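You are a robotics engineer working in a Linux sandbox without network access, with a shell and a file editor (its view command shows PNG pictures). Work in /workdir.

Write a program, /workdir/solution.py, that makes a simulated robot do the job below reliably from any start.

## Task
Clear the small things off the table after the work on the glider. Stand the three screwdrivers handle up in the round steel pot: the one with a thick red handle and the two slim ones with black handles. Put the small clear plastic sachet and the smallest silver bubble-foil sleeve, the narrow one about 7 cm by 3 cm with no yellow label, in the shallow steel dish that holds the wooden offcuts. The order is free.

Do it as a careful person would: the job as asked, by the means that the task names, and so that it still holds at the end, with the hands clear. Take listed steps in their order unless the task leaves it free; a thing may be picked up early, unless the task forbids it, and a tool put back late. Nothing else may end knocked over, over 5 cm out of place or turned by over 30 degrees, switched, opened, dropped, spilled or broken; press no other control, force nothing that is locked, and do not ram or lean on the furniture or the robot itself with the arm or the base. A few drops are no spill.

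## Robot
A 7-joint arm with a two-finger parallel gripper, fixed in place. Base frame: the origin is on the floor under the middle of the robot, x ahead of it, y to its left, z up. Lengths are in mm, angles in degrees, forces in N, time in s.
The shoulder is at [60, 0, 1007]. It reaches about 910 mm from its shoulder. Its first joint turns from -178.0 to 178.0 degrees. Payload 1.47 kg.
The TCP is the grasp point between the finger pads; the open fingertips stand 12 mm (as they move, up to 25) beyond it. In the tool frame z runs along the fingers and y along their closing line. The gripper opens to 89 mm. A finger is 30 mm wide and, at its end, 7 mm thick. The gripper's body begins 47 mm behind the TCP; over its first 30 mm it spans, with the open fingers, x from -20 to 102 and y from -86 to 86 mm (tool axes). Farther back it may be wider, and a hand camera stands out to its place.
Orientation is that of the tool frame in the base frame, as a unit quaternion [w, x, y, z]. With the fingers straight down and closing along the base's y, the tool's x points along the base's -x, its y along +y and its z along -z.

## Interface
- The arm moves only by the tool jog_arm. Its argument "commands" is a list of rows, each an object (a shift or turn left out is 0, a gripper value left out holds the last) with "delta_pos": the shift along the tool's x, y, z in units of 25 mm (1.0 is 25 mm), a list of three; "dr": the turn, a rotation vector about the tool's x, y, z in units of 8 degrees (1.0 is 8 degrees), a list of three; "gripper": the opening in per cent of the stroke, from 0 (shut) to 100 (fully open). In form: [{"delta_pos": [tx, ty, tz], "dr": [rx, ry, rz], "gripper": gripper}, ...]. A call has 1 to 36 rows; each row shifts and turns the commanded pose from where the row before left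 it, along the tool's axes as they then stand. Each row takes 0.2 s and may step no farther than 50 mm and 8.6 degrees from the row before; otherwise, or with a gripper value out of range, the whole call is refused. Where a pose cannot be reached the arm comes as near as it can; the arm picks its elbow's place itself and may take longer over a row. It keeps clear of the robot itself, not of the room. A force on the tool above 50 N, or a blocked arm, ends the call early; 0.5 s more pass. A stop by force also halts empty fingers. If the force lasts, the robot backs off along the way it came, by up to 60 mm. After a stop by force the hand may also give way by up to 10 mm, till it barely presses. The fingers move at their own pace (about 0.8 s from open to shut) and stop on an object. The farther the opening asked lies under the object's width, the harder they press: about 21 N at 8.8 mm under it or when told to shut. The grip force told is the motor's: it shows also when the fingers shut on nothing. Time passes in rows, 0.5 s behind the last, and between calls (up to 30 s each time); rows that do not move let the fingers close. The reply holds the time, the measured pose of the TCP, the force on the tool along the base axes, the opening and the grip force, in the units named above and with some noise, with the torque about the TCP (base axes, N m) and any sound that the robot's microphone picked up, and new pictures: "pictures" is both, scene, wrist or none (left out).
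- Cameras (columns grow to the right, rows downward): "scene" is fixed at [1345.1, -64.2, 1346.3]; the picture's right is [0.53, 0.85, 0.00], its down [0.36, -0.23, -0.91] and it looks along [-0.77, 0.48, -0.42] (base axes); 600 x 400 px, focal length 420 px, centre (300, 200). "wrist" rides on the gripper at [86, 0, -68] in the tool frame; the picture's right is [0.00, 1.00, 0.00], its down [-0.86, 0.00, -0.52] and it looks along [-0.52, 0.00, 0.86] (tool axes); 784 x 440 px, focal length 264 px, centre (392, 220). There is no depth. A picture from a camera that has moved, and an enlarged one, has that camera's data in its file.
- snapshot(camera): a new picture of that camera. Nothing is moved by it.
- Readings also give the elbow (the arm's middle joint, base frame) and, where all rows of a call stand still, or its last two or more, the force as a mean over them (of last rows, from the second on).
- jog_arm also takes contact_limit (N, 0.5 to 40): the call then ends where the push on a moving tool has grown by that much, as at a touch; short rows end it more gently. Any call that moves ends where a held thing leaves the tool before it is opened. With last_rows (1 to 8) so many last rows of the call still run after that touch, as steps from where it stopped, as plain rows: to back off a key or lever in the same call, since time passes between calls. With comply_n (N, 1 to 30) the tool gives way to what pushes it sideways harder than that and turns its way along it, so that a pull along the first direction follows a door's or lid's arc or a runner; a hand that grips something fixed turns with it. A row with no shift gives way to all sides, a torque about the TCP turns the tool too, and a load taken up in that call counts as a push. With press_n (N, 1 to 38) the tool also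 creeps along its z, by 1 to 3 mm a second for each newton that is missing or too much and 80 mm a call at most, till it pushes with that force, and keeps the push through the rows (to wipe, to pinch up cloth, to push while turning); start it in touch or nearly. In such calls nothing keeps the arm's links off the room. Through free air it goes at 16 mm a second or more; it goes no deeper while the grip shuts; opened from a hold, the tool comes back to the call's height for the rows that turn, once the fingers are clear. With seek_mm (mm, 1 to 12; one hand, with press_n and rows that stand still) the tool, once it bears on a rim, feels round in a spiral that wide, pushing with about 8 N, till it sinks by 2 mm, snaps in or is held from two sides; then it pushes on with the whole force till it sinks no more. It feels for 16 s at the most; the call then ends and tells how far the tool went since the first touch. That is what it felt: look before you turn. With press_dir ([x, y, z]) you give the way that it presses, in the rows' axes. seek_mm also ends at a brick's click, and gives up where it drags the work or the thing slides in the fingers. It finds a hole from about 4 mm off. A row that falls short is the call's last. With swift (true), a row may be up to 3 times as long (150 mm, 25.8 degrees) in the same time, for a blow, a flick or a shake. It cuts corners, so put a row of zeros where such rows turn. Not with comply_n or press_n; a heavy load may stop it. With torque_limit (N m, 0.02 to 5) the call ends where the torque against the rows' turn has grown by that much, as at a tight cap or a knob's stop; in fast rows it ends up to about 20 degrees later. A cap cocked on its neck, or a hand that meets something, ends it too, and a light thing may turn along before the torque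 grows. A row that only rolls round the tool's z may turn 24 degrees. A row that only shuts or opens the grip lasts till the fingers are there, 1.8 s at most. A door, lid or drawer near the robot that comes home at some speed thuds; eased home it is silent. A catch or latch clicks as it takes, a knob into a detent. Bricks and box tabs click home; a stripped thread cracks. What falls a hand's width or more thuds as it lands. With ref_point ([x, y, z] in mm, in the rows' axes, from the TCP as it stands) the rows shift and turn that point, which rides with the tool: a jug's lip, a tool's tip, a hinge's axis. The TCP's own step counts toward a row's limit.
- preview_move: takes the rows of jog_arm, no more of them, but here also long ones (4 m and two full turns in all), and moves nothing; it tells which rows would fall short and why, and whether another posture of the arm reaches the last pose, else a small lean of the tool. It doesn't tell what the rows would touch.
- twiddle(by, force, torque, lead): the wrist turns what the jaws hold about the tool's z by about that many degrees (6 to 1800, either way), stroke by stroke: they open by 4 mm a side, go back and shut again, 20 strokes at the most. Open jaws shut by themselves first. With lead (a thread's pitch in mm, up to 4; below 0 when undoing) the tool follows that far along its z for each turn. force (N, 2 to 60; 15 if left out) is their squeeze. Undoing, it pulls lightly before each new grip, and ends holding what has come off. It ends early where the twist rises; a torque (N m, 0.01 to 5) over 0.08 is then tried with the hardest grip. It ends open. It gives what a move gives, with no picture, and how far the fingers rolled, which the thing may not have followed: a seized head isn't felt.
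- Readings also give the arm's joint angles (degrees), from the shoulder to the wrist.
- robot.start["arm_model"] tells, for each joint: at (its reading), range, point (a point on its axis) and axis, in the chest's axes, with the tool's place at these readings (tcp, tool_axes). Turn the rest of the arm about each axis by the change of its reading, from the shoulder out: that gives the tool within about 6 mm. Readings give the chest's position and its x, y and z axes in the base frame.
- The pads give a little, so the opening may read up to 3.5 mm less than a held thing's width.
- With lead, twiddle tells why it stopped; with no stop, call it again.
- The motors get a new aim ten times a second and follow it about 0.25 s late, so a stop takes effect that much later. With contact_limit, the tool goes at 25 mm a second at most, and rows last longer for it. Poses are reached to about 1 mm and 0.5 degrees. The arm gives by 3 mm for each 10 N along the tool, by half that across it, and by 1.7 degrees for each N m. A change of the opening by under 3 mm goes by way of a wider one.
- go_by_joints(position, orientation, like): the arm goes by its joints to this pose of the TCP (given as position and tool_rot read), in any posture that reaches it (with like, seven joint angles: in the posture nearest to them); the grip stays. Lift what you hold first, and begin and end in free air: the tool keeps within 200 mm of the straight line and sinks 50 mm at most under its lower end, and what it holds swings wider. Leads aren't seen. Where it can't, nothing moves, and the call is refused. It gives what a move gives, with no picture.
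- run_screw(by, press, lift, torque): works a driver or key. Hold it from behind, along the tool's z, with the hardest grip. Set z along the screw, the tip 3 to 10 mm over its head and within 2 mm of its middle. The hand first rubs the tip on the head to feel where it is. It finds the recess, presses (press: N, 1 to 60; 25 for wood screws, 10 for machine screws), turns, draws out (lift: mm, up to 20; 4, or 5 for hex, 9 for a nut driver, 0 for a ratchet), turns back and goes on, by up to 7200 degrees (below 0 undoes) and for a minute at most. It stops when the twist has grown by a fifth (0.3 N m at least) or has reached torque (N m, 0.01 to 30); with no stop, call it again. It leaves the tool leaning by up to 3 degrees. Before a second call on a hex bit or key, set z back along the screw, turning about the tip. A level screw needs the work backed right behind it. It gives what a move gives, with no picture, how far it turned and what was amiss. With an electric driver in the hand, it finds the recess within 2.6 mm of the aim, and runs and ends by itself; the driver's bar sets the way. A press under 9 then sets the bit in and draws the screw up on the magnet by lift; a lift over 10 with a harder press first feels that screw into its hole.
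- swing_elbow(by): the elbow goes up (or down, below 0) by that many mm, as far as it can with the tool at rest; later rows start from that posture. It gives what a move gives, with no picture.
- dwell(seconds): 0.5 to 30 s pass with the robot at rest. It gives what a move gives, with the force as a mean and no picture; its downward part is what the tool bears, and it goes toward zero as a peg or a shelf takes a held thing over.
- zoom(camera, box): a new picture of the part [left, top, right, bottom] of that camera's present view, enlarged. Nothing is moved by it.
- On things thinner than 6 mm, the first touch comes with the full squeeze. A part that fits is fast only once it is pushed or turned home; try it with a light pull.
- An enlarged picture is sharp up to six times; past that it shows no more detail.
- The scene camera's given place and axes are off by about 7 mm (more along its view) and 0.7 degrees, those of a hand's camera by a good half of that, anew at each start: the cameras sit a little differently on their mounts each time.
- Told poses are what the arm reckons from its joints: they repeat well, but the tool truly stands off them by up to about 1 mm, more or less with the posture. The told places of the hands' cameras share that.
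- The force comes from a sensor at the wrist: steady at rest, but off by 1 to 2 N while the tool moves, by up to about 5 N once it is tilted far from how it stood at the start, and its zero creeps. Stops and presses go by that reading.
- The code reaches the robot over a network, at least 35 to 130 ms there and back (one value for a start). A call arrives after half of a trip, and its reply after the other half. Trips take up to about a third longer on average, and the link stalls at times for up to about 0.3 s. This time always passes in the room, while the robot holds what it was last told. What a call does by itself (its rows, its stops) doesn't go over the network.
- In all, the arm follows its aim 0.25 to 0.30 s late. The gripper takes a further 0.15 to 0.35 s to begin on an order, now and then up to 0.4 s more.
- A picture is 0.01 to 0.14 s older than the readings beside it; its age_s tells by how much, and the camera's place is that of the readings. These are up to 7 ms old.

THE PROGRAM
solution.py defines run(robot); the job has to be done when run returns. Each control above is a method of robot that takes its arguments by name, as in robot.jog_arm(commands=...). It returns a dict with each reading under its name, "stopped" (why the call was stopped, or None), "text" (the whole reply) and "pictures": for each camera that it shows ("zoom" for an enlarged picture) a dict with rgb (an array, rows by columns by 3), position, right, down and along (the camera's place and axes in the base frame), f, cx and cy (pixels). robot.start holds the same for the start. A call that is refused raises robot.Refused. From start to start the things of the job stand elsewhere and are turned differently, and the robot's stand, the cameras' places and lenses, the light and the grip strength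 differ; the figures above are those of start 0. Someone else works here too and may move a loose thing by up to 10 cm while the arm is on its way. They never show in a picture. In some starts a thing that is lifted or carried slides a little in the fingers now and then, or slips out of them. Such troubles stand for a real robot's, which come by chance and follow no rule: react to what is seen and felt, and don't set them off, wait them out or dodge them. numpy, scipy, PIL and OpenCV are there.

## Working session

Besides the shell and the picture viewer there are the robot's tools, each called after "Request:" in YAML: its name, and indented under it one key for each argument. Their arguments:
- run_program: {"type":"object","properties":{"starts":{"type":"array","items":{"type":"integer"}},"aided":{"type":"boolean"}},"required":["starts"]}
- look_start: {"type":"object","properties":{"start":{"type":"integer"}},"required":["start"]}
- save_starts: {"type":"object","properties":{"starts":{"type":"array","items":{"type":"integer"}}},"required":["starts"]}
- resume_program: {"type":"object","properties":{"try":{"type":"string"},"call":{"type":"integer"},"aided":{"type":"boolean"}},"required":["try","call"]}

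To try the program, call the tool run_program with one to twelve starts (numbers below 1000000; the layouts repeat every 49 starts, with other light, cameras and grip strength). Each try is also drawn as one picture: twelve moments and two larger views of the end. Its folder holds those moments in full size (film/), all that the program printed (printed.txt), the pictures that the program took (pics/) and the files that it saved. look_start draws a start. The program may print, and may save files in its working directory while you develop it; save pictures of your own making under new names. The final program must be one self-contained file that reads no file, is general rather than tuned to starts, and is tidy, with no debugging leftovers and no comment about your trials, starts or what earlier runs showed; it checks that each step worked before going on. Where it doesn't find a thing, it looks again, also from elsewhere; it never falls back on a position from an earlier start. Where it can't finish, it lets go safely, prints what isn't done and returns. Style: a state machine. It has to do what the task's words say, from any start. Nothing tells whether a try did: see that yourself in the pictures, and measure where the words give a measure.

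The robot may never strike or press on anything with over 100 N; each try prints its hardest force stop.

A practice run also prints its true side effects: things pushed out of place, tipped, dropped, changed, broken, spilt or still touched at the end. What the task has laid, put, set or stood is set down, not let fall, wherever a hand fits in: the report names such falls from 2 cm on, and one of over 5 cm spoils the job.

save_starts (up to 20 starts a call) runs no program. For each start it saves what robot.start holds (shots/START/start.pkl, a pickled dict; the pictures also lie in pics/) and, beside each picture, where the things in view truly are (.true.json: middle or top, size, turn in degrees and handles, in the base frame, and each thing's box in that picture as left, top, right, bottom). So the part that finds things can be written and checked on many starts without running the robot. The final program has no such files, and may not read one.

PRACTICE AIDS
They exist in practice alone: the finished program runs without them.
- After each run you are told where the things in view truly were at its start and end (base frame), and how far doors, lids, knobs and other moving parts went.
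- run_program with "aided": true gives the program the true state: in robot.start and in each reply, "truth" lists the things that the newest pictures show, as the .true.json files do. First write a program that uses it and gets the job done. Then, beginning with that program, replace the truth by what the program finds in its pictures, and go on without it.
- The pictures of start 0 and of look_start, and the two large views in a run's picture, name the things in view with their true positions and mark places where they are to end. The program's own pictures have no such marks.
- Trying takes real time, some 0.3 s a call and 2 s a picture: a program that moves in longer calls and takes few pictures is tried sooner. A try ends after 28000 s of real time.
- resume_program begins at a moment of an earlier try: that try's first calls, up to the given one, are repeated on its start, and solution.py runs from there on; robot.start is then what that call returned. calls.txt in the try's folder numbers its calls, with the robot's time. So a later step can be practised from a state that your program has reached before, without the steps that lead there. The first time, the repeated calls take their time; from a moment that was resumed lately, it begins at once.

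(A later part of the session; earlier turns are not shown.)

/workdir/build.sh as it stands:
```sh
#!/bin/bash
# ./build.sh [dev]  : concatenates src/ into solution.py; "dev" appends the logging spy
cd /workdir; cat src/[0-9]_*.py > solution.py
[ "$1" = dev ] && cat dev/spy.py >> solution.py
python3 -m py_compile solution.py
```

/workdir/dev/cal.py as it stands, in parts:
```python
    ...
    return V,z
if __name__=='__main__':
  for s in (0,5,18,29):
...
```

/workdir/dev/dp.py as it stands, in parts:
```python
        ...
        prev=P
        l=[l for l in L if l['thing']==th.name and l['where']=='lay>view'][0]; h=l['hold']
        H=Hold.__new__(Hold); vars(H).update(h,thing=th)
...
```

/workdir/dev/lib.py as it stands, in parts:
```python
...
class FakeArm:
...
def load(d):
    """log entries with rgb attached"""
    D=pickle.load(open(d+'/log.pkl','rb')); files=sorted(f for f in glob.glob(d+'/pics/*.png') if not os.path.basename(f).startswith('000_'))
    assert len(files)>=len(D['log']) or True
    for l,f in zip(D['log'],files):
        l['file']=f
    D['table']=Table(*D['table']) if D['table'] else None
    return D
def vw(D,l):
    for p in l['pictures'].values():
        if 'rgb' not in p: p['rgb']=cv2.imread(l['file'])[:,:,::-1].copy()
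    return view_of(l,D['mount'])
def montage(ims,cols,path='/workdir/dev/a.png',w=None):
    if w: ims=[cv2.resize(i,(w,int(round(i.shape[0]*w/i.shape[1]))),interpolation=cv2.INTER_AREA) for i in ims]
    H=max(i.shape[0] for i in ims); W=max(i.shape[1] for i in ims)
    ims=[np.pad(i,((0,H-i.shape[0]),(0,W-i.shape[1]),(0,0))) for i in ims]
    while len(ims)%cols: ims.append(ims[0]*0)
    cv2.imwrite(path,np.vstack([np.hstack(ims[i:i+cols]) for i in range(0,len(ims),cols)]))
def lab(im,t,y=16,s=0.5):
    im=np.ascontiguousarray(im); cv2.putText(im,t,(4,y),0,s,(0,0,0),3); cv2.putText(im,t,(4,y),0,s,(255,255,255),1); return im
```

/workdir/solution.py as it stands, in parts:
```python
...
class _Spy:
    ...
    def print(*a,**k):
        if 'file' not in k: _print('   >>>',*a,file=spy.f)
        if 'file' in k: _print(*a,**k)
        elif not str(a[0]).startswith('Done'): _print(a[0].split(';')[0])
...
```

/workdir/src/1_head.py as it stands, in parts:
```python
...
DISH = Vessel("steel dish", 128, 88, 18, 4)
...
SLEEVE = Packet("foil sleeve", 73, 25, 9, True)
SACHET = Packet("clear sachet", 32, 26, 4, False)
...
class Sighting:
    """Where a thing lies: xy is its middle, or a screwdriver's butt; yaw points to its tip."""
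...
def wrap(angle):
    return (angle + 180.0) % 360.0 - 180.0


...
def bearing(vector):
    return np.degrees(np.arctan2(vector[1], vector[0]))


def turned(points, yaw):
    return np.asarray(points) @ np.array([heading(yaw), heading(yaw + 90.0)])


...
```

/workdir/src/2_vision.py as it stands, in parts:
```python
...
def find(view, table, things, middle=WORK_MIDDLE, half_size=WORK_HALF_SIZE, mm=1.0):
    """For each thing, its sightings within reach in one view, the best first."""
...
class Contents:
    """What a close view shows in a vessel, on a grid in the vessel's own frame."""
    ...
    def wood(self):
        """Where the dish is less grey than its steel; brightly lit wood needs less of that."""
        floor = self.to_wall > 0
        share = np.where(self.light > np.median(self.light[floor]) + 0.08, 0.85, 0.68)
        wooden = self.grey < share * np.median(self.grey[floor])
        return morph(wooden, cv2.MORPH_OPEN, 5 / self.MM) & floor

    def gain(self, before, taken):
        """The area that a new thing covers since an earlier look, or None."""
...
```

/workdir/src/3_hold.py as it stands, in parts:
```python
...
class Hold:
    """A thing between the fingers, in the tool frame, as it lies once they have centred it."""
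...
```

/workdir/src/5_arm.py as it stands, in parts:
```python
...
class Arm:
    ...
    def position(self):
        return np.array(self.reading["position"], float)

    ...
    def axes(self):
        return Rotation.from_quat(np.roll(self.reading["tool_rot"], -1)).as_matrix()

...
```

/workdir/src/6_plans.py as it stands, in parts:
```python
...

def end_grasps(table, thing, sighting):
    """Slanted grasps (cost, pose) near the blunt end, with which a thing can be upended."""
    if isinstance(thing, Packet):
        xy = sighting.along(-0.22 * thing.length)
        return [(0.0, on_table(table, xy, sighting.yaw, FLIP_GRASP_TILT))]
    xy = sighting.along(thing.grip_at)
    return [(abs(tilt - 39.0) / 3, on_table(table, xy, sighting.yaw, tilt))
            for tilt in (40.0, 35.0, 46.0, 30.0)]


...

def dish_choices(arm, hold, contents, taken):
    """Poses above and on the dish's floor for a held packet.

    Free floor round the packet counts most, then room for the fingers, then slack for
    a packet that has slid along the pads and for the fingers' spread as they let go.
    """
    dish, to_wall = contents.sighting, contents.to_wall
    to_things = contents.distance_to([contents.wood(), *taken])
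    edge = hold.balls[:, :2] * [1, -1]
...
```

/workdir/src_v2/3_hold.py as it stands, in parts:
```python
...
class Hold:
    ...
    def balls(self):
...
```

View /workdir/dev/a.png

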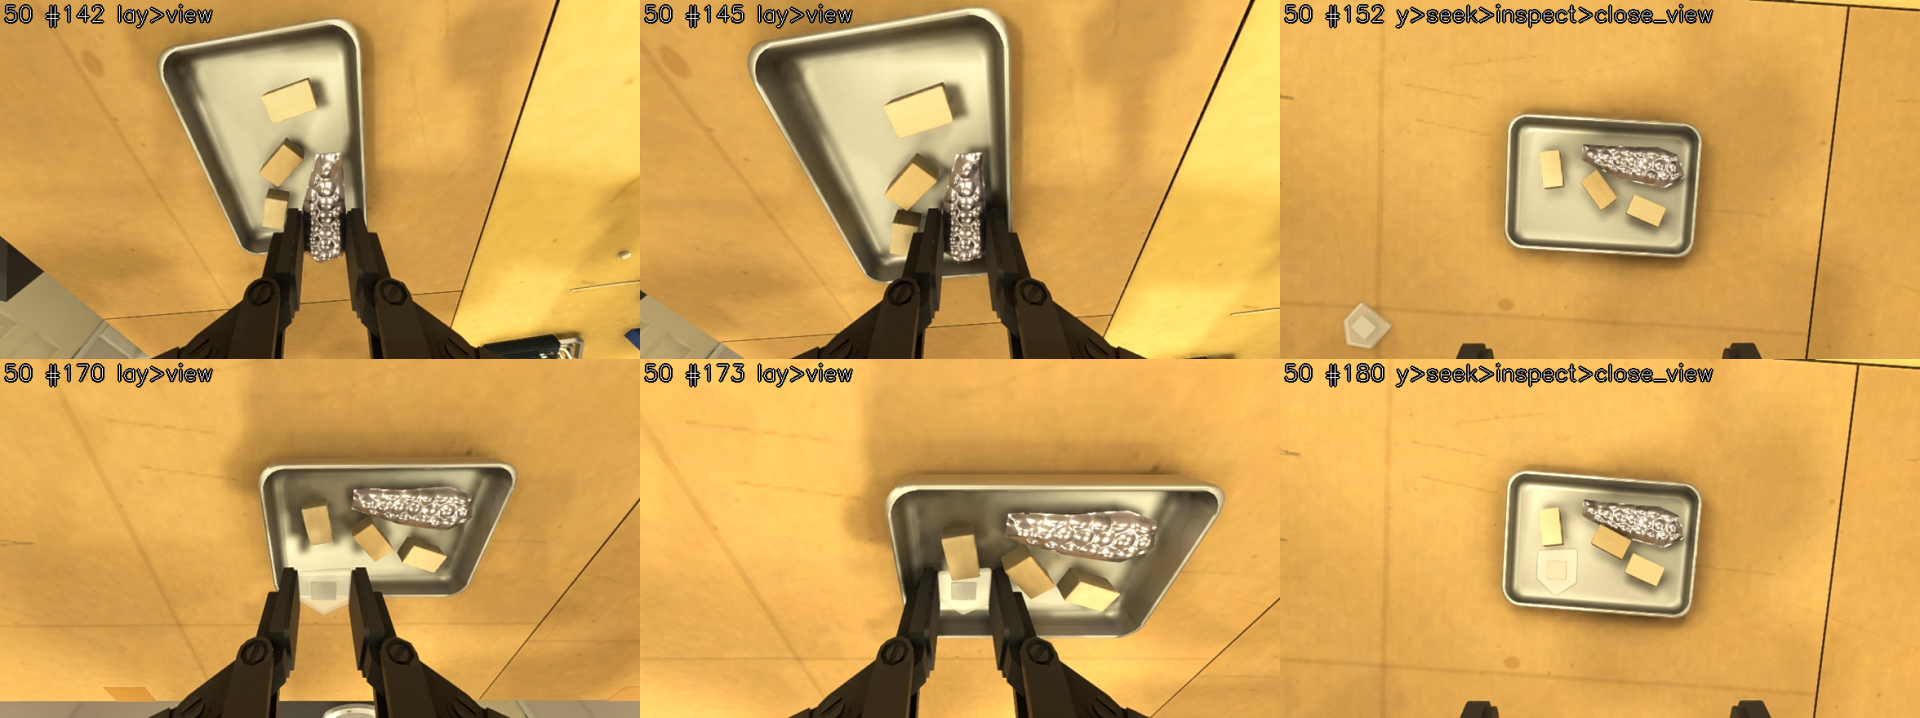

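```bash
cd /workdir; for r in 012 013 014; do echo "=== $r"; tail -25 runs/${r}_start13/solution.py; cat runs/${r}_start13/printed.txt | cut -c1-200 | head -20; done; cd dev; python - <<'E'
from lib import *
D=load('../runs/018_start50')
for t in D['log'][-1]['truth']: 
    if any(k in t['name'] for k in('offcut','sachet','dish','sleeve')): print(t)
E
```

```text
=== 012
def show(robot,l):
    r=robot.snapshot(camera='wrist')
    print(l,[(t['name'][:6],[round(x,1) for x in t['centre']]) for t in r['truth'] if t['name'] in('parts dish','small spares sachet')])
def run(robot):
    show(robot,'before')
    for o in (26.0,29.4):
        r=robot.jog_arm(commands=[{'gripper':o/.89},{},{}]); print(r['time'],r['opening'],r['grip_force'],r['force']); show(robot,o)
before [('parts ', [454.0, -11.0, 809.0]), ('small ', [429.0, 24.0, 806.0])]
334.6 28.9 9.1 [0.2, -0.5, 0.2]
26.0 [('parts ', [454.0, -11.0, 809.0]), ('small ', [429.0, 24.0, 806.0])]
336.4 28.9 0.1 [0.0, -0.3, 0.1]
29.4 [('parts ', [453.0, -4.0, 809.0]), ('small ', [429.0, 24.0, 806.0])]
=== 013
def show(robot,l):
    r=robot.snapshot(camera='wrist')
    print(l,[(t['name'][:6],[round(x,1) for x in t['centre']]) for t in r['truth'] if t['name'] in('parts dish','small spares sachet')])
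def run(robot):
    show(robot,'before')
    for o in (34.5,):
        r=robot.jog_arm(commands=[{'gripper':o/.89},{},{}]); print(r['time'],r['opening'],r['grip_force'],r['force']); show(robot,o)
before [('parts ', [454.0, -11.0, 809.0]), ('small ', [429.0, 24.0, 806.0])]
334.8 34.8 0.1 [0.2, -0.4, 0.2]
34.5 [('parts ', [453.0, -4.0, 809.0]), ('small ', [429.0, 27.0, 806.0])]
=== 014
def show(robot,l):
    r=robot.snapshot(camera='wrist')
    print(l,[(t['name'][:6],[round(x,1) for x in t['centre']]) for t in r['truth'] if t['name'] in('parts dish','small spares sachet')])
def run(robot):
    show(robot,'before')
    for o in (38.0,46.0,54.0):
        r=robot.jog_arm(commands=[{'gripper':o/.89}]); print(r['time'],r['opening'],r['grip_force'],r['force'],r['text'][:150]); show(robot,o)
before [('parts ', [454.0, -11.0, 809.0]), ('small ', [429.0, 24.0, 806.0])]
334.9 37.6 0.1 [0.3, -0.3, 0.2] time: 334.9
position: [430.8, 22.8, 830.1]
tool_rot: [-0.002, 1.0, 0.01, 0.003]
force: [0.3, -0.3, 0.2]
mean force: [0.24, -0.36, 0.23]
moment: [0.04,
38.0 [('parts ', [453.0, -4.0, 809.0]), ('small ', [428.0, 28.0, 806.0])]
336.2 45.6 0.1 [0.2, -0.5, 0.2] time: 336.2
position: [430.8, 22.7, 830.1]
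tool_rot: [-0.002, 1.0, 0.01, 0.003]
force: [0.2, -0.5, 0.2]
mean force: [0.23, -0.44, 0.25]
moment: [0.03,
46.0 [('parts ', [453.0, -2.0, 809.0]), ('small ', [428.0, 29.0, 806.0])]
337.6 53.6 0.0 [0.3, -0.7, 0.2] time: 337.6
position: [430.8, 22.7, 830.1]
tool_rot: [-0.001, 1.0, 0.01, 0.003]
force: [0.3, -0.7, 0.2]
mean force: [0.18, -0.56, 0.25]
{'name': 'padded propeller sleeve', 'centre': [387.0, 350.0, 808.0], 'size': [73.0, 32.0, 9.0], 'yaw': 111.0, 'tilt': 0, 'foot_top_z': [804.0, 813.0]}
{'name': 'parts dish', 'centre': [357.0, 351.0, 809.0], 'size': [130.0, 90.0, 18.0], 'yaw': -45.0, 'tilt': 0, 'foot_top_z': [800.0, 818.0]}
{'name': 'small spares sachet', 'centre': [326.0, 360.0, 806.0], 'size': [35.0, 36.0, 4.0], 'yaw': -94.0, 'tilt': 0, 'foot_top_z': [804.0, 808.0]}
{'name': 'balsa offcut', 'centre': [369.0, 319.0, 810.0], 'size': [24.0, 14.0, 12.0], 'yaw': -65.0, 'tilt': 0, 'foot_top_z': [804.0, 816.0]}
{'name': 'balsa offcut', 'centre': [364.0, 348.0, 810.0], 'size': [24.0, 14.0, 12.0], 'yaw': -68.0, 'tilt': 0, 'foot_top_z': [804.0, 816.0]}
{'name': 'balsa offcut', 'centre': [340.0, 383.0, 810.0], 'size': [24.0, 14.0, 12.0], 'yaw': -125.0, 'tilt': 0, 'foot_top_z': [804.0, 816.0]}
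{'name': 'padded wing sleeve', 'centre': [559.0, 525.0, 806.0], 'size': [379.0, 163.0, 13.0], 'yaw': -45.0, 'tilt': 0, 'foot_top_z': [800.0, 813.0]}
```

```bash
cd /workdir; cat > dev/rel.py <<'E'
def show(robot,l):
    r=robot.snapshot(camera='wrist')
    print(l,[(t['name'][:6],[round(x) for x in t['centre'][:2]],t['yaw']) for t in r['truth'] if t['name'] in('parts dish','small spares sachet','balsa offcut')])
def run(robot):
    show(robot,'before')
    for o in SEQ:
        r=robot.jog_arm(commands=[{'gripper':o/.89},{},{}]); print(r['time'],r['opening'],r['grip_force'],r['force']); show(robot,o)
E
(cat dev/rel.py; echo "SEQ=(28.7,32.3)") > solution.py; sed -n 172,177p runs/018_start50/calls.txt | cut -c1-200
```

```text
172 277.9 s jog_arm
173 278.0 s snapshot
174 279.2 s jog_arm
175 280.7 s jog_arm
176 282.9 s jog_arm
177 283.1 s preview_move
```

Request:
resume_program:
  try: "018_start50"
  call: 174
  aided: true

```text
start 50: the program ran to its end; ended at 283 s after 5 calls; force stops 0; side effects: none; picture: runs/019_start50/film.png
truly, at the start (base frame, mm): hex driver middle [554.0, 441.0, 804.0], turned -151.0 degrees; brush pot middle [617.0, 135.0, 840.0], turned -115.0 degrees; foam model stand middle [726.0, 638.0, 943.0], turned -45.0 degrees; precision screwdriver middle [701.0, -24.0, 804.0], turned -171.0 degrees; flat screwdriver middle [457.0, 6.0, 809.0], turned -101.0 degrees; padded propeller sleeve middle [244.0, 546.0, 804.0], turned 111.0 degrees; parts dish middle [360.0, 347.0, 809.0], turned -45.0 degrees; starboard aileron middle [747.0, 452.0, 1086.0], turned to 5.5 degrees (shut -18.0, open 18.0); balsa offcut middle [373.0, 315.0, 810.0], turned -65.0 degrees; balsa offcut middle [358.0, 347.0, 810.0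], turned -95.0 degrees; starboard pushrod middle [649.0, 564.0, 1093.0], slid to -0.7 (shut -3.0, open 3.0); balsa offcut middle [343.0, 378.0, 810.0], turned -125.0 degrees; port servo lead middle [675.0, 570.0, 1096.0]; starboard servo lead middle [689.0, 565.0, 1093.0]; starboard servo horn middle [669.0, 581.0, 1101.0], turned to -5.5 degrees (shut -25.0, open 25.0); carbon glider wing middle [650.0, 579.0, 1095.0], turned -45.0 degrees
truly, at the end (base frame, mm): hex driver middle [620.0, 128.0, 854.0], turned -25.0 degrees; brush pot middle [617.0, 135.0, 840.0], turned -115.0 degrees; foam model stand middle [726.0, 638.0, 943.0], turned -45.0 degrees; precision screwdriver middle [626.0, 138.0, 861.0], turned -51.0 degrees; flat screwdriver middle [617.0, 123.0, 873.0], turned -73.0 degrees; padded propeller sleeve middle [387.0, 351.0, 808.0], turned 110.0 degrees; parts dish middle [357.0, 351.0, 809.0], turned -45.0 degrees; small spares sachet middle [328.0, 359.0, 806.0], turned -94.0 degrees; balsa offcut middle [339.0, 383.0, 810.0], turned -125.0 degrees; balsa offcut middle [364.0, 349.0, 810.0], turned -68.0 degrees; balsa offcut middle [368.0, 320.0, 810.0], turned -65.0 degrees; padded wing sleeve middle [559.0, 525.0, 806.0], turned -45.0 degrees; hex key holder middle [725.0, 295.0, 810.0], turned 147.0 degrees; largest hex key middle [729.0, 311.0, 808.0], turned 147.0 degrees
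truly, parts that move: starboard aileron turns from -18 (shut) to 18 (open) degrees: 5.5 at the start, 5.5 to 5.5 on the way, 5.5 at the end; starboard pushrod slides from -3 (shut) to 3 (open) mm: -0.7 at the start, -0.7 to -0.7 on the way, -0.7 at the end; starboard servo horn turns from -25 (shut) to 25 (open) degrees: -5.5 at the start, -5.5 to -5.5 on the way, -5.5 at the end; port aileron turns from -18 (shut) to 18 (open) degrees: 0 at the start, 0 to 0 on the way, 0 at the end; checker test button slides from 0 (shut) to 2 (open) mm: -0 at the start, -0 to -0 on the way, -0 at the end; servo tester knob turns from -70 (shut) to 70 (open) degrees: 0 at the start, 0 to 0 on the way, 0 at the end
before [('parts ', [362, 347], -45.0), ('small ', [327, 359], -95.0), ('balsa ', [344, 379], -125.0), ('balsa ', [359, 347], -95.0), ('balsa ', [374, 316], -65.0)]
281.1 28.9 0.8 [0.6, 0.0, 0.0]
28.7 [('parts ', [357, 351], -45.0), ('small ', [328, 359], -94.0), ('balsa ', [339, 383], -125.0), ('balsa ', [364, 349], -68.0), ('balsa ', [368, 320], -65.0)]
282.5 31.9 0.0 [0.7, 0.1, 0.1]
32.3 [('parts ', [357, 351], -45.0), ('small ', [328, 359], -94.0), ('balsa ', [339, 383], -125.0), ('balsa ', [364, 349], -68.0), ('balsa ', [368, 320], -65.0)]
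```

```bash
cd /workdir; ./build.sh dev; cd dev; cat > oc.py <<'E'
from lib import *
for d in sorted(glob.glob('../runs/'+sys.argv[1])):
    try: D=load(d)
    except Exception: continue
    L=D['log']
    def st(l):
        T=l['truth']; di=[t for t in T if t['name']=='parts dish']
        if not di: return None
        di=di[0]; c=np.array(di['centre'][:2])
        oc=sorted([(*turned(np.array(t['centre'][:2])-c,-di['yaw']),wrap(t['yaw']-di['yaw'])) for t in T if 'offcut' in t['name']])
        return c,di['yaw'],np.array(oc)
    o=''
    for th in (SLEEVE,SACHET):
        ls=[l for l in L if l['thing']==th.name and l['where']=='lay>view']
        vs=[l for l in L if l['thing']==th.name and l['where'].startswith('verify') and 'close' in l['where']]
        if not ls or not vs: continue
        l=ls[-1]; c,y,_=st(l); a=FakeArm(l); yaw=bearing(a.axes[:,1])+90
        c2,y2,oc=st(vs[-1])
        o+=f" | {np.round(turned(a.position[:2]-c,-y))} z{a.position[2]-825:3.0f} yaw{wrap(yaw-y):5.0f} o{a.opening:.0f} dish{np.linalg.norm(c2-c):2.0f} turn {(oc[:,2]-[-80,-50,-20]).astype(int) if len(oc)==3 else '?'}"
    print(d[8:].replace('_start','s').ljust(7),o)
E
python oc.py '01[158]*'
```

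```text
011s13   | [34. 17.] z 10 yaw  173 o24 dish 4 turn [ 0  0 12] | [-34. -23.] z  5 yaw   90 o29 dish 7 turn [ 0 18 12]
011s14   | [33. 18.] z 10 yaw    0 o24 dish 1 turn [0 1 2] | [-32. -24.] z  4 yaw  -97 o29 dish 1 turn [0 0 1]
011s15   | [28. 20.] z 10 yaw -180 o24 dish 1 turn [0 0 0] | [-34. -21.] z 10 yaw   90 o29 dish 1 turn [0 2 0]
011s16   | [31. 17.] z 10 yaw  173 o24 dish 0 turn [0 0 0] | [-33. -18.] z  4 yaw   90 o29 dish 1 turn [0 1 0]
011s17   | [34. 17.] z 10 yaw   -7 o24 dish 0 turn [0 0 0] | [-34. -21.] z  8 yaw   75 o29 dish 1 turn [0 0 0]
011s20   | [33. 17.] z 11 yaw   -7 o24 dish 1 turn [0 1 2] | [-33. -23.] z  4 yaw   83 o29 dish 5 turn [ 0 10  2]
011s22   | [35. 20.] z 11 yaw  180 o24 dish 1 turn [-1 -1  8] | [-34. -24.] z  6 yaw   91 o29 dish 2 turn [0 0 8]
011s23   | [34. 16.] z  8 yaw   -7 o24 dish 2 turn [0 0 8] | [-35. -23.] z 10 yaw   90 o29 dish 0 turn [0 0 8]
011s24   | [35. 22.] z 10 yaw -180 o24 dish 1 turn [0 0 0] | [-30. -20.] z 16 yaw   90 o29 dish 0 turn [0 0 0]
011s26   | [33. 19.] z 10 yaw  173 o24 dish 1 turn [0 0 0] | [-36. -20.] z 10 yaw   90 o29 dish 0 turn [0 0 0]
011s27   | [34. 19.] z 11 yaw  173 o24 dish 0 turn [0 0 0] | [-36. -18.] z 10 yaw   90 o29 dish 3 turn [ 0 -1  0]
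011s28   | [35. 19.] z 10 yaw  173 o24 dish 1 turn [0 0 0] | [-33. -23.] z  5 yaw   90 o29 dish 2 turn [0 0 0]
015s30   | [29. 20.] z 10 yaw   -8 o24 dish 1 turn [0 0 0] | [-41. -19.] z 18 yaw   67 o29 dish 0 turn [0 0 0]
015s33   | [26. 21.] z 10 yaw    0 o24 dish 1 turn [0 2 0] | [-35. -23.] z 10 yaw   83 o29 dish 0 turn [0 2 0]
015s35   | [25. 20.] z 10 yaw  180 o25 dish 1 turn [0 0 0] | [-34. -23.] z 10 yaw   83 o29 dish 1 turn [0 0 0]
015s49   | [24. 23.] z 16 yaw -180 o24 dish 6 turn [0 0 0] | [-34. -18.] z 10 yaw   75 o29 dish 4 turn [0 7 0]
015s51   | [28. 20.] z 11 yaw  173 o24 dish 1 turn [0 0 0] | [-33. -21.] z  5 yaw   82 o29 dish 6 turn [ 0 10  0]
015s52   | [23. 22.] z 10 yaw -180 o24 dish 1 turn [ 0  0 -1] | [-36. -22.] z 10 yaw   89 o29 dish 1 turn [0 1 0]
015s55   | [30. 20.] z 10 yaw  173 o24 dish 1 turn [0 0 0] | [-35. -19.] z 10 yaw   90 o29 dish 0 turn [0 0 0]
015s58   | [30. 19.] z 10 yaw   -8 o24 dish 4 turn [ 0  0 10] | [-33. -23.] z  5 yaw  -97 o29 dish 6 turn [ 0 12 10]
015s60   | [28. 19.] z 10 yaw   -8 o25 dish 0 turn [0 1 0] | [-34. -20.] z 10 yaw   83 o29 dish 0 turn [0 1 0]
015s61   | [31. 16.] z 10 yaw  173 o24 dish 0 turn [0 0 2] | [-32. -23.] z  5 yaw   83 o29 dish 1 turn [0 0 2]
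015s67   | [30. 17.] z 10 yaw  173 o24 dish 0 turn [0 0 2] | [-40. -20.] z 18 yaw   60 o29 dish 0 turn [0 0 2]
015s75   | [28. 19.] z 10 yaw  172 o24 dish 4 turn ? | [-41. -20.] z 18 yaw   60 o29 dish 0 turn ?
018s50   | [31. 19.] z 10 yaw  173 o24 dish 1 turn [0 0 0] | [-34. -18.] z  4 yaw   91 o29 dish 6 turn [ 0 27  0]
018s51   | [28. 19.] z 11 yaw  173 o24 dish 1 turn [0 0 0] | [-32. -23.] z  6 yaw   90 o29 dish 3 turn [0 5 0]
018s53   | [27. 19.] z 10 yaw  173 o24 dish 1 turn [0 0 0] | [-35. -20.] z 10 yaw   90 o29 dish 0 turn [0 0 0]
018s54   | [27. 19.] z 10 yaw   -8 o24 dish 0 turn [0 0 0] | [-33. -22.] z  5 yaw   90 o29 dish 1 turn [0 0 0]
018s56   | [27. 19.] z 10 yaw  172 o24 dish 4 turn [ 0 -8 10] | [-35. -23.] z 10 yaw   89 o29 dish 0 turn [ 0 -8 10]
018s57   | [27. 20.] z 10 yaw   -8 o24 dish 5 turn [ 0 -9 12] | [-40. -21.] z 18 yaw   60 o29 dish 0 turn [ 0 -9 12]
018s59   | [23. 21.] z 10 yaw  180 o25 dish 1 turn [0 0 0] | [-32. -18.] z 17 yaw   76 o29 dish 0 turn [0 0 0]
018s60   | [29. 20.] z 10 yaw   -8 o25 dish 1 turn [0 0 0] | [-33. -20.] z  5 yaw   75 o29 dish 4 turn [0 6 0]
018s62   | [26. 19.] z 10 yaw  172 o24 dish 5 turn [  0 -11  13] | [-42. -20.] z 18 yaw -120 o29 dish 0 turn [  0 -11  13]
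018s63   | [27. 20.] z 10 yaw   -8 o24 dish 4 turn ? | [-41. -19.] z 18 yaw   67 o29 dish 0 turn ?
```

```bash
cd /workdir; cat > solution.py <<'E'
def show(robot,l):
    r=robot.snapshot(camera='wrist')
    print(l,[(t['name'][:6],[round(x) for x in t['centre'][:2]],t['yaw']) for t in r['truth'] if t['name'] in('parts dish','small spares sachet','balsa offcut')])
def run(robot):
    show(robot,'before')
    for s in (-1,1):
        r=robot.jog_arm(commands=[{'delta_pos':[0,s/25,0]}]*4+[{},{}]); print(r['position'],r['force']); show(robot,s)
    for o in (32.9,):
        r=robot.jog_arm(commands=[{'gripper':o/.89},{},{}]); print(r['time'],r['opening'],r['grip_force'],r['force']); show(robot,o)
E
```

```text
(no output)
```

Request:
resume_program:
  try: "018_start50"
  call: 174
  aided: true

```text
start 50: the program ran to its end; ended at 285 s after 7 calls; force stops 0; side effects: none; picture: runs/020_start50/film.png
truly, at the start (base frame, mm): hex driver middle [554.0, 441.0, 804.0], turned -151.0 degrees; brush pot middle [617.0, 135.0, 840.0], turned -115.0 degrees; foam model stand middle [726.0, 638.0, 943.0], turned -45.0 degrees; precision screwdriver middle [701.0, -24.0, 804.0], turned -171.0 degrees; flat screwdriver middle [457.0, 6.0, 809.0], turned -101.0 degrees; padded propeller sleeve middle [244.0, 546.0, 804.0], turned 111.0 degrees; parts dish middle [360.0, 347.0, 809.0], turned -45.0 degrees; starboard aileron middle [747.0, 452.0, 1086.0], turned to 5.5 degrees (shut -18.0, open 18.0); balsa offcut middle [373.0, 315.0, 810.0], turned -65.0 degrees; balsa offcut middle [358.0, 347.0, 810.0], turned -95.0 degrees; starboard pushrod middle [649.0, 564.0, 1093.0], slid to -0.7 (shut -3.0, open 3.0); balsa offcut middle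 [343.0, 378.0, 810.0], turned -125.0 degrees; port servo lead middle [675.0, 570.0, 1096.0]; starboard servo lead middle [689.0, 565.0, 1093.0]; starboard servo horn middle [669.0, 581.0, 1101.0], turned to -5.5 degrees (shut -25.0, open 25.0); carbon glider wing middle [650.0, 579.0, 1095.0], turned -45.0 degrees
truly, at the end (base frame, mm): hex driver middle [620.0, 128.0, 854.0], turned -25.0 degrees; brush pot middle [617.0, 135.0, 840.0], turned -115.0 degrees; foam model stand middle [726.0, 638.0, 943.0], turned -45.0 degrees; precision screwdriver middle [626.0, 138.0, 861.0], turned -51.0 degrees; flat screwdriver middle [617.0, 123.0, 873.0], turned -73.0 degrees; padded propeller sleeve middle [388.0, 350.0, 808.0], turned 111.0 degrees; parts dish middle [357.0, 351.0, 809.0], turned -45.0 degrees; small spares sachet middle [326.0, 359.0, 806.0], turned -96.0 degrees; balsa offcut middle [340.0, 383.0, 810.0], turned -125.0 degrees; balsa offcut middle [364.0, 348.0, 810.0], turned -71.0 degrees; balsa offcut middle [369.0, 319.0, 810.0], turned -65.0 degrees; padded wing sleeve middle [559.0, 525.0, 806.0], turned -45.0 degrees; hex key holder middle [725.0, 295.0, 810.0], turned 147.0 degrees; largest hex key middle [729.0, 311.0, 808.0], turned 147.0 degrees
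truly, parts that move: starboard aileron turns from -18 (shut) to 18 (open) degrees: 5.5 at the start, 5.5 to 5.5 on the way, 5.5 at the end; starboard pushrod slides from -3 (shut) to 3 (open) mm: -0.7 at the start, -0.7 to -0.7 on the way, -0.7 at the end; starboard servo horn turns from -25 (shut) to 25 (open) degrees: -5.5 at the start, -5.5 to -5.5 on the way, -5.5 at the end
before [('parts ', [362, 347], -45.0), ('small ', [327, 359], -95.0), ('balsa ', [344, 379], -125.0), ('balsa ', [359, 347], -95.0), ('balsa ', [374, 316], -65.0)]
[322.0, 361.4, 829.2] [0.8, -0.2, -0.1]
-1 [('parts ', [359, 350], -45.0), ('small ', [324, 362], -95.0), ('balsa ', [341, 382], -125.0), ('balsa ', [356, 350], -95.0), ('balsa ', [371, 318], -65.0)]
[324.6, 358.8, 829.2] [0.3, -0.3, -0.4]
1 [('parts ', [359, 350], -45.0), ('small ', [326, 359], -95.0), ('balsa ', [341, 382], -125.0), ('balsa ', [357, 349], -93.0), ('balsa ', [371, 318], -65.0)]
285.1 32.9 0.0 [0.2, -0.1, 0.0]
32.9 [('parts ', [357, 351], -45.0), ('small ', [326, 359], -96.0), ('balsa ', [340, 383], -125.0), ('balsa ', [364, 348], -71.0), ('balsa ', [369, 319], -65.0)]
```

```bash
cd /workdir; cat > solution.py <<'E'
def show(robot,l):
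    r=robot.snapshot(camera='wrist')
    print(l,[(t['name'][:6],[round(x) for x in t['centre'][:2]],t['yaw']) for t in r['truth'] if t['name'] in('parts dish','small spares sachet','balsa offcut')])
def run(robot):
    r=robot.jog_arm(commands=[{'gripper':o/.89,'delta_pos':[0,0,-0.004]} for o in (25.5,25.5,25.5,32.9,32.9,32.9,32.9)]+[{},{}]); print(r['time'],r['opening'],r['grip_force'],r['force']); show(robot,'after')
E
```

```text
(no output)
```

Request:
resume_program:
  try: "018_start50"
  call: 174
  aided: true

```text
start 50: the program ran to its end; ended at 282 s after 2 calls; force stops 0; side effects: none; picture: runs/021_start50/film.png
truly, at the start (base frame, mm): hex driver middle [554.0, 441.0, 804.0], turned -151.0 degrees; brush pot middle [617.0, 135.0, 840.0], turned -115.0 degrees; foam model stand middle [726.0, 638.0, 943.0], turned -45.0 degrees; precision screwdriver middle [701.0, -24.0, 804.0], turned -171.0 degrees; flat screwdriver middle [457.0, 6.0, 809.0], turned -101.0 degrees; padded propeller sleeve middle [244.0, 546.0, 804.0], turned 111.0 degrees; parts dish middle [360.0, 347.0, 809.0], turned -45.0 degrees; starboard aileron middle [747.0, 452.0, 1086.0], turned to 5.5 degrees (shut -18.0, open 18.0); balsa offcut middle [373.0, 315.0, 810.0], turned -65.0 degrees; balsa offcut middle [358.0, 347.0, 810.0], turned -95.0 degrees; starboard pushrod middle [649.0, 564.0, 1093.0], slid to -0.7 (shut -3.0, open 3.0); balsa offcut middle [343.0, 378.0, 810.0], turned -125.0 degrees; port servo lead middle [675.0, 570.0, 1096.0]; starboard servo lead middle [689.0, 565.0, 1093.0]; starboard servo horn middle [669.0, 581.0, 1101.0], turned to -5.5 degrees (shut -25.0, open 25.0); carbon glider wing middle [650.0,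 579.0, 1095.0], turned -45.0 degrees
truly, at the end (base frame, mm): hex driver middle [620.0, 128.0, 854.0], turned -25.0 degrees; brush pot middle [617.0, 135.0, 840.0], turned -115.0 degrees; foam model stand middle [726.0, 638.0, 943.0], turned -45.0 degrees; precision screwdriver middle [626.0, 138.0, 861.0], turned -51.0 degrees; flat screwdriver middle [617.0, 123.0, 873.0], turned -73.0 degrees; padded propeller sleeve middle [387.0, 351.0, 808.0], turned 111.0 degrees; parts dish middle [357.0, 351.0, 809.0], turned -45.0 degrees; small spares sachet middle [326.0, 361.0, 806.0], turned -93.0 degrees; balsa offcut middle [339.0, 383.0, 810.0], turned -125.0 degrees; balsa offcut middle [365.0, 347.0, 810.0], turned -68.0 degrees; balsa offcut middle [368.0, 319.0, 810.0], turned -65.0 degrees; padded wing sleeve middle [559.0, 525.0, 806.0], turned -45.0 degrees; hex key holder middle [725.0, 295.0, 810.0], turned 147.0 degrees; largest hex key middle [729.0, 311.0, 808.0], turned 147.0 degrees
truly, parts that move: starboard aileron turns from -18 (shut) to 18 (open) degrees: 5.5 at the start, 5.5 to 5.5 on the way, 5.5 at the end; starboard pushrod slides from -3 (shut) to 3 (open) mm: -0.7 at the start, -0.7 to -0.7 on the way, -0.7 at the end; starboard servo horn turns from -25 (shut) to 25 (open) degrees: -5.5 at the start, -5.5 to -5.5 on the way, -5.5 at the end
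281.7 33.2 0.1 [0.5, -0.2, 0.0]
after [('parts ', [357, 351], -45.0), ('small ', [326, 361], -93.0), ('balsa ', [339, 383], -125.0), ('balsa ', [365, 347], -68.0), ('balsa ', [368, 319], -65.0)]
```

```bash
cd /workdir; ./build.sh dev; cd dev; cat > dp.py <<'E'
from lib import *
import inspect,re
src=open('/workdir/src/6_plans.py').read(); src=src[src.index('def dish_choices'):]
class A:
    def spin_to(s,p): return abs(wrap(p[3]-s.yaw))
cases=[]
if os.path.exists('dp.pkl'): cases=pickle.load(open('dp.pkl','rb'))
else:
  for d in sorted(glob.glob('../runs/018*')+glob.glob('../runs/015*')):
    D=load(d); L=D['log']; known=[]; prev=None
    cs=[l for l in L if l['thing']==SLEEVE.name and 'close' in l['where']]
    try:
      for th,c in ((SLEEVE,cs[0]),(SACHET,cs[-1])):
        v=vw(D,c); s=find(v,D['table'],[DISH],c['places'][DISH.name][0],109,0.5)[DISH][0]
        ty=[t for t in c['truth'] if t['name']=='parts dish'][0]['yaw']; s.yaw=ty+wrap(2*(s.yaw-ty))/2
        P=Contents(v,D['table'],DISH,s)
        if prev: known=[P.gain(prev,[])]
        prev=P
        l=[l for l in L if l['thing']==th.name and l['where']=='grasp>view'][-1]
        a=FakeArm(l); a.pose=np.r_[a.position,bearing(a.axes[:,1])+90,0]
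        if l.get('outline') is None: raise KeyError
        H=Hold(th,Sighting(*l['places'][th.name],1,l['outline']),D['table'],a)
        H.opening=[l for l in L if l['thing']==th.name and l['where']=='lay>view'][-1]['opening']
        cases.append((d[8:],th.name,{k:v for k,v in vars(P).items() if k not in('vessel','sighting')},(s.xy,s.yaw),known,{k:v for k,v in vars(H).items() if k!='thing'}))
    except Exception as e: print(d,repr(e))
  pickle.dump(cases,open('dp.pkl','wb'))
def plan(case,reps):
    t=src
    for a,b in reps:
        assert a in t; t=t.replace(a,b)
    exec(t,globals())
    d,name,pv,(xy,yaw),known,hv=case
    P=Contents.__new__(Contents); vars(P).update(pv,vessel=DISH,sighting=Sighting(xy,yaw,1))
    H=Hold.__new__(Hold); vars(H).update(hv); a=A(); a.yaw=H.taken_at[3]
    pose=dish_choices(a,H,P,known)[0][1]
    p=turned(pose[:2]-xy,-yaw); y=wrap(pose[3]-yaw)
    im=cv2.cvtColor(np.clip(128+P.light*150,0,255).astype('u1'),8)
    px=lambda q:((q-P.corner)/P.MM).astype('i4')
    for m in [P.wood(),P.to_wall>0]+known:
        cs_,_=cv2.findContours(m.astype('u1'),0,1); cv2.polylines(im,cs_,True,(0,0,255))
    cv2.polylines(im,[px(p+turned(H.balls[:,:2]*[1,-1],y))],True,(255,0,0)); o=H.opening/2
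    for sg in(1,-1):
        for w in(8,15): cv2.polylines(im,[px(p+turned(sg*np.array([(-15,o),(15,o),(15,o+w),(-15,o+w)]),y))],True,(0,255,0))
    return lab(im,f'{d[-2:]} {p[0]:.0f},{p[1]:.0f} {y:.0f}')
if __name__=='__main__':
    V=eval(sys.argv[2]); cs=[c for c in cases if sys.argv[1] in c[1] and c[0].startswith('018')]
    ims=[]
    for k in (0,5):
        for v in V: ims+=[plan(c,v) for c in cs[k:k+5]]
    montage(ims,5,w=380)
E
python dp.py sachet "[[],[('0.3, spread','0.8, spread')]]"
```

```text
(no output)
```

View /workdir/dev/a.png

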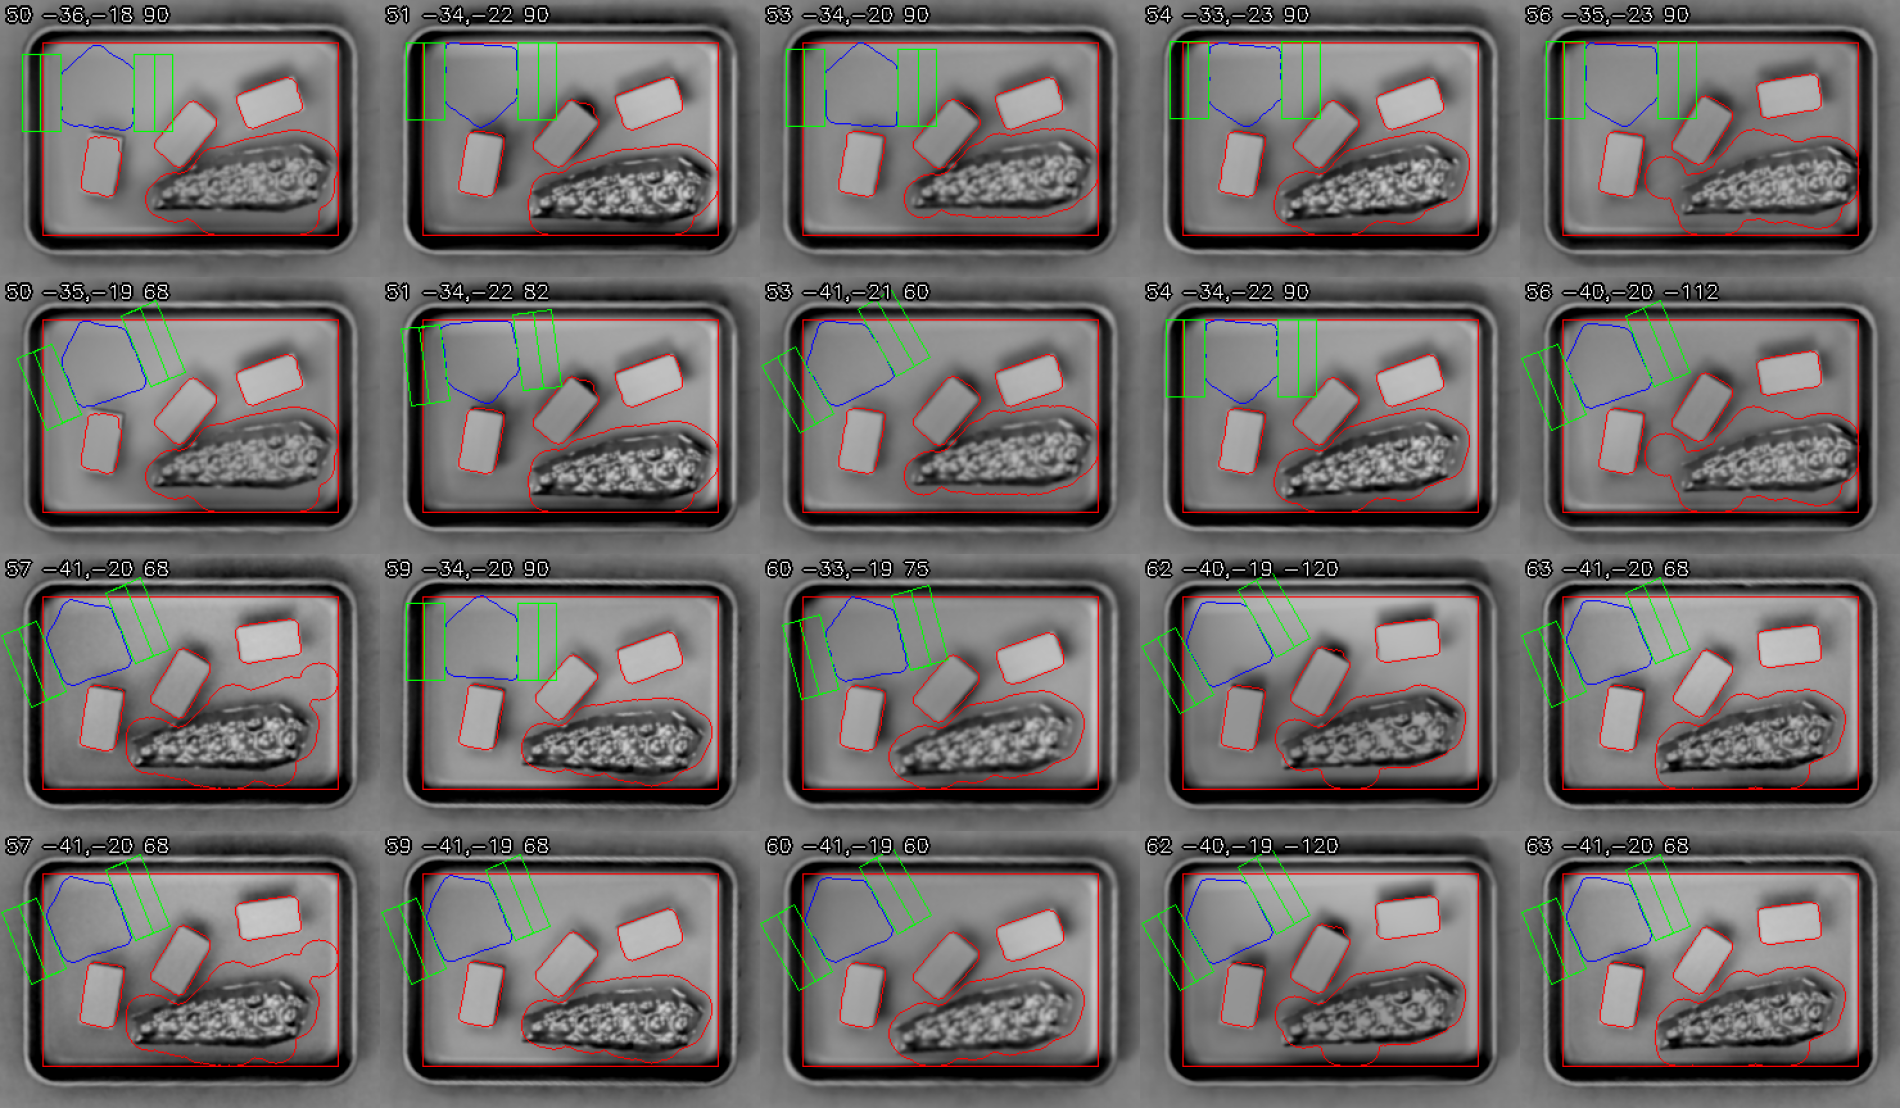

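```bash
cd /workdir/dev; python - <<'E'
from dp import *
v=[('0.3, spread','0.7, spread'),('fingers, to_wall, (-7.0','fingers, to_wall, (-12.0')]
cs=[c for c in cases if 'sachet' in c[1]]; cl=[c for c in cases if 'sleeve' in c[1]]
montage([plan(c,v) for c in cs[-18:]]+[plan(c,v) for c in cl[-12:]],6,w=320)
E
```

```text
(no output)
```

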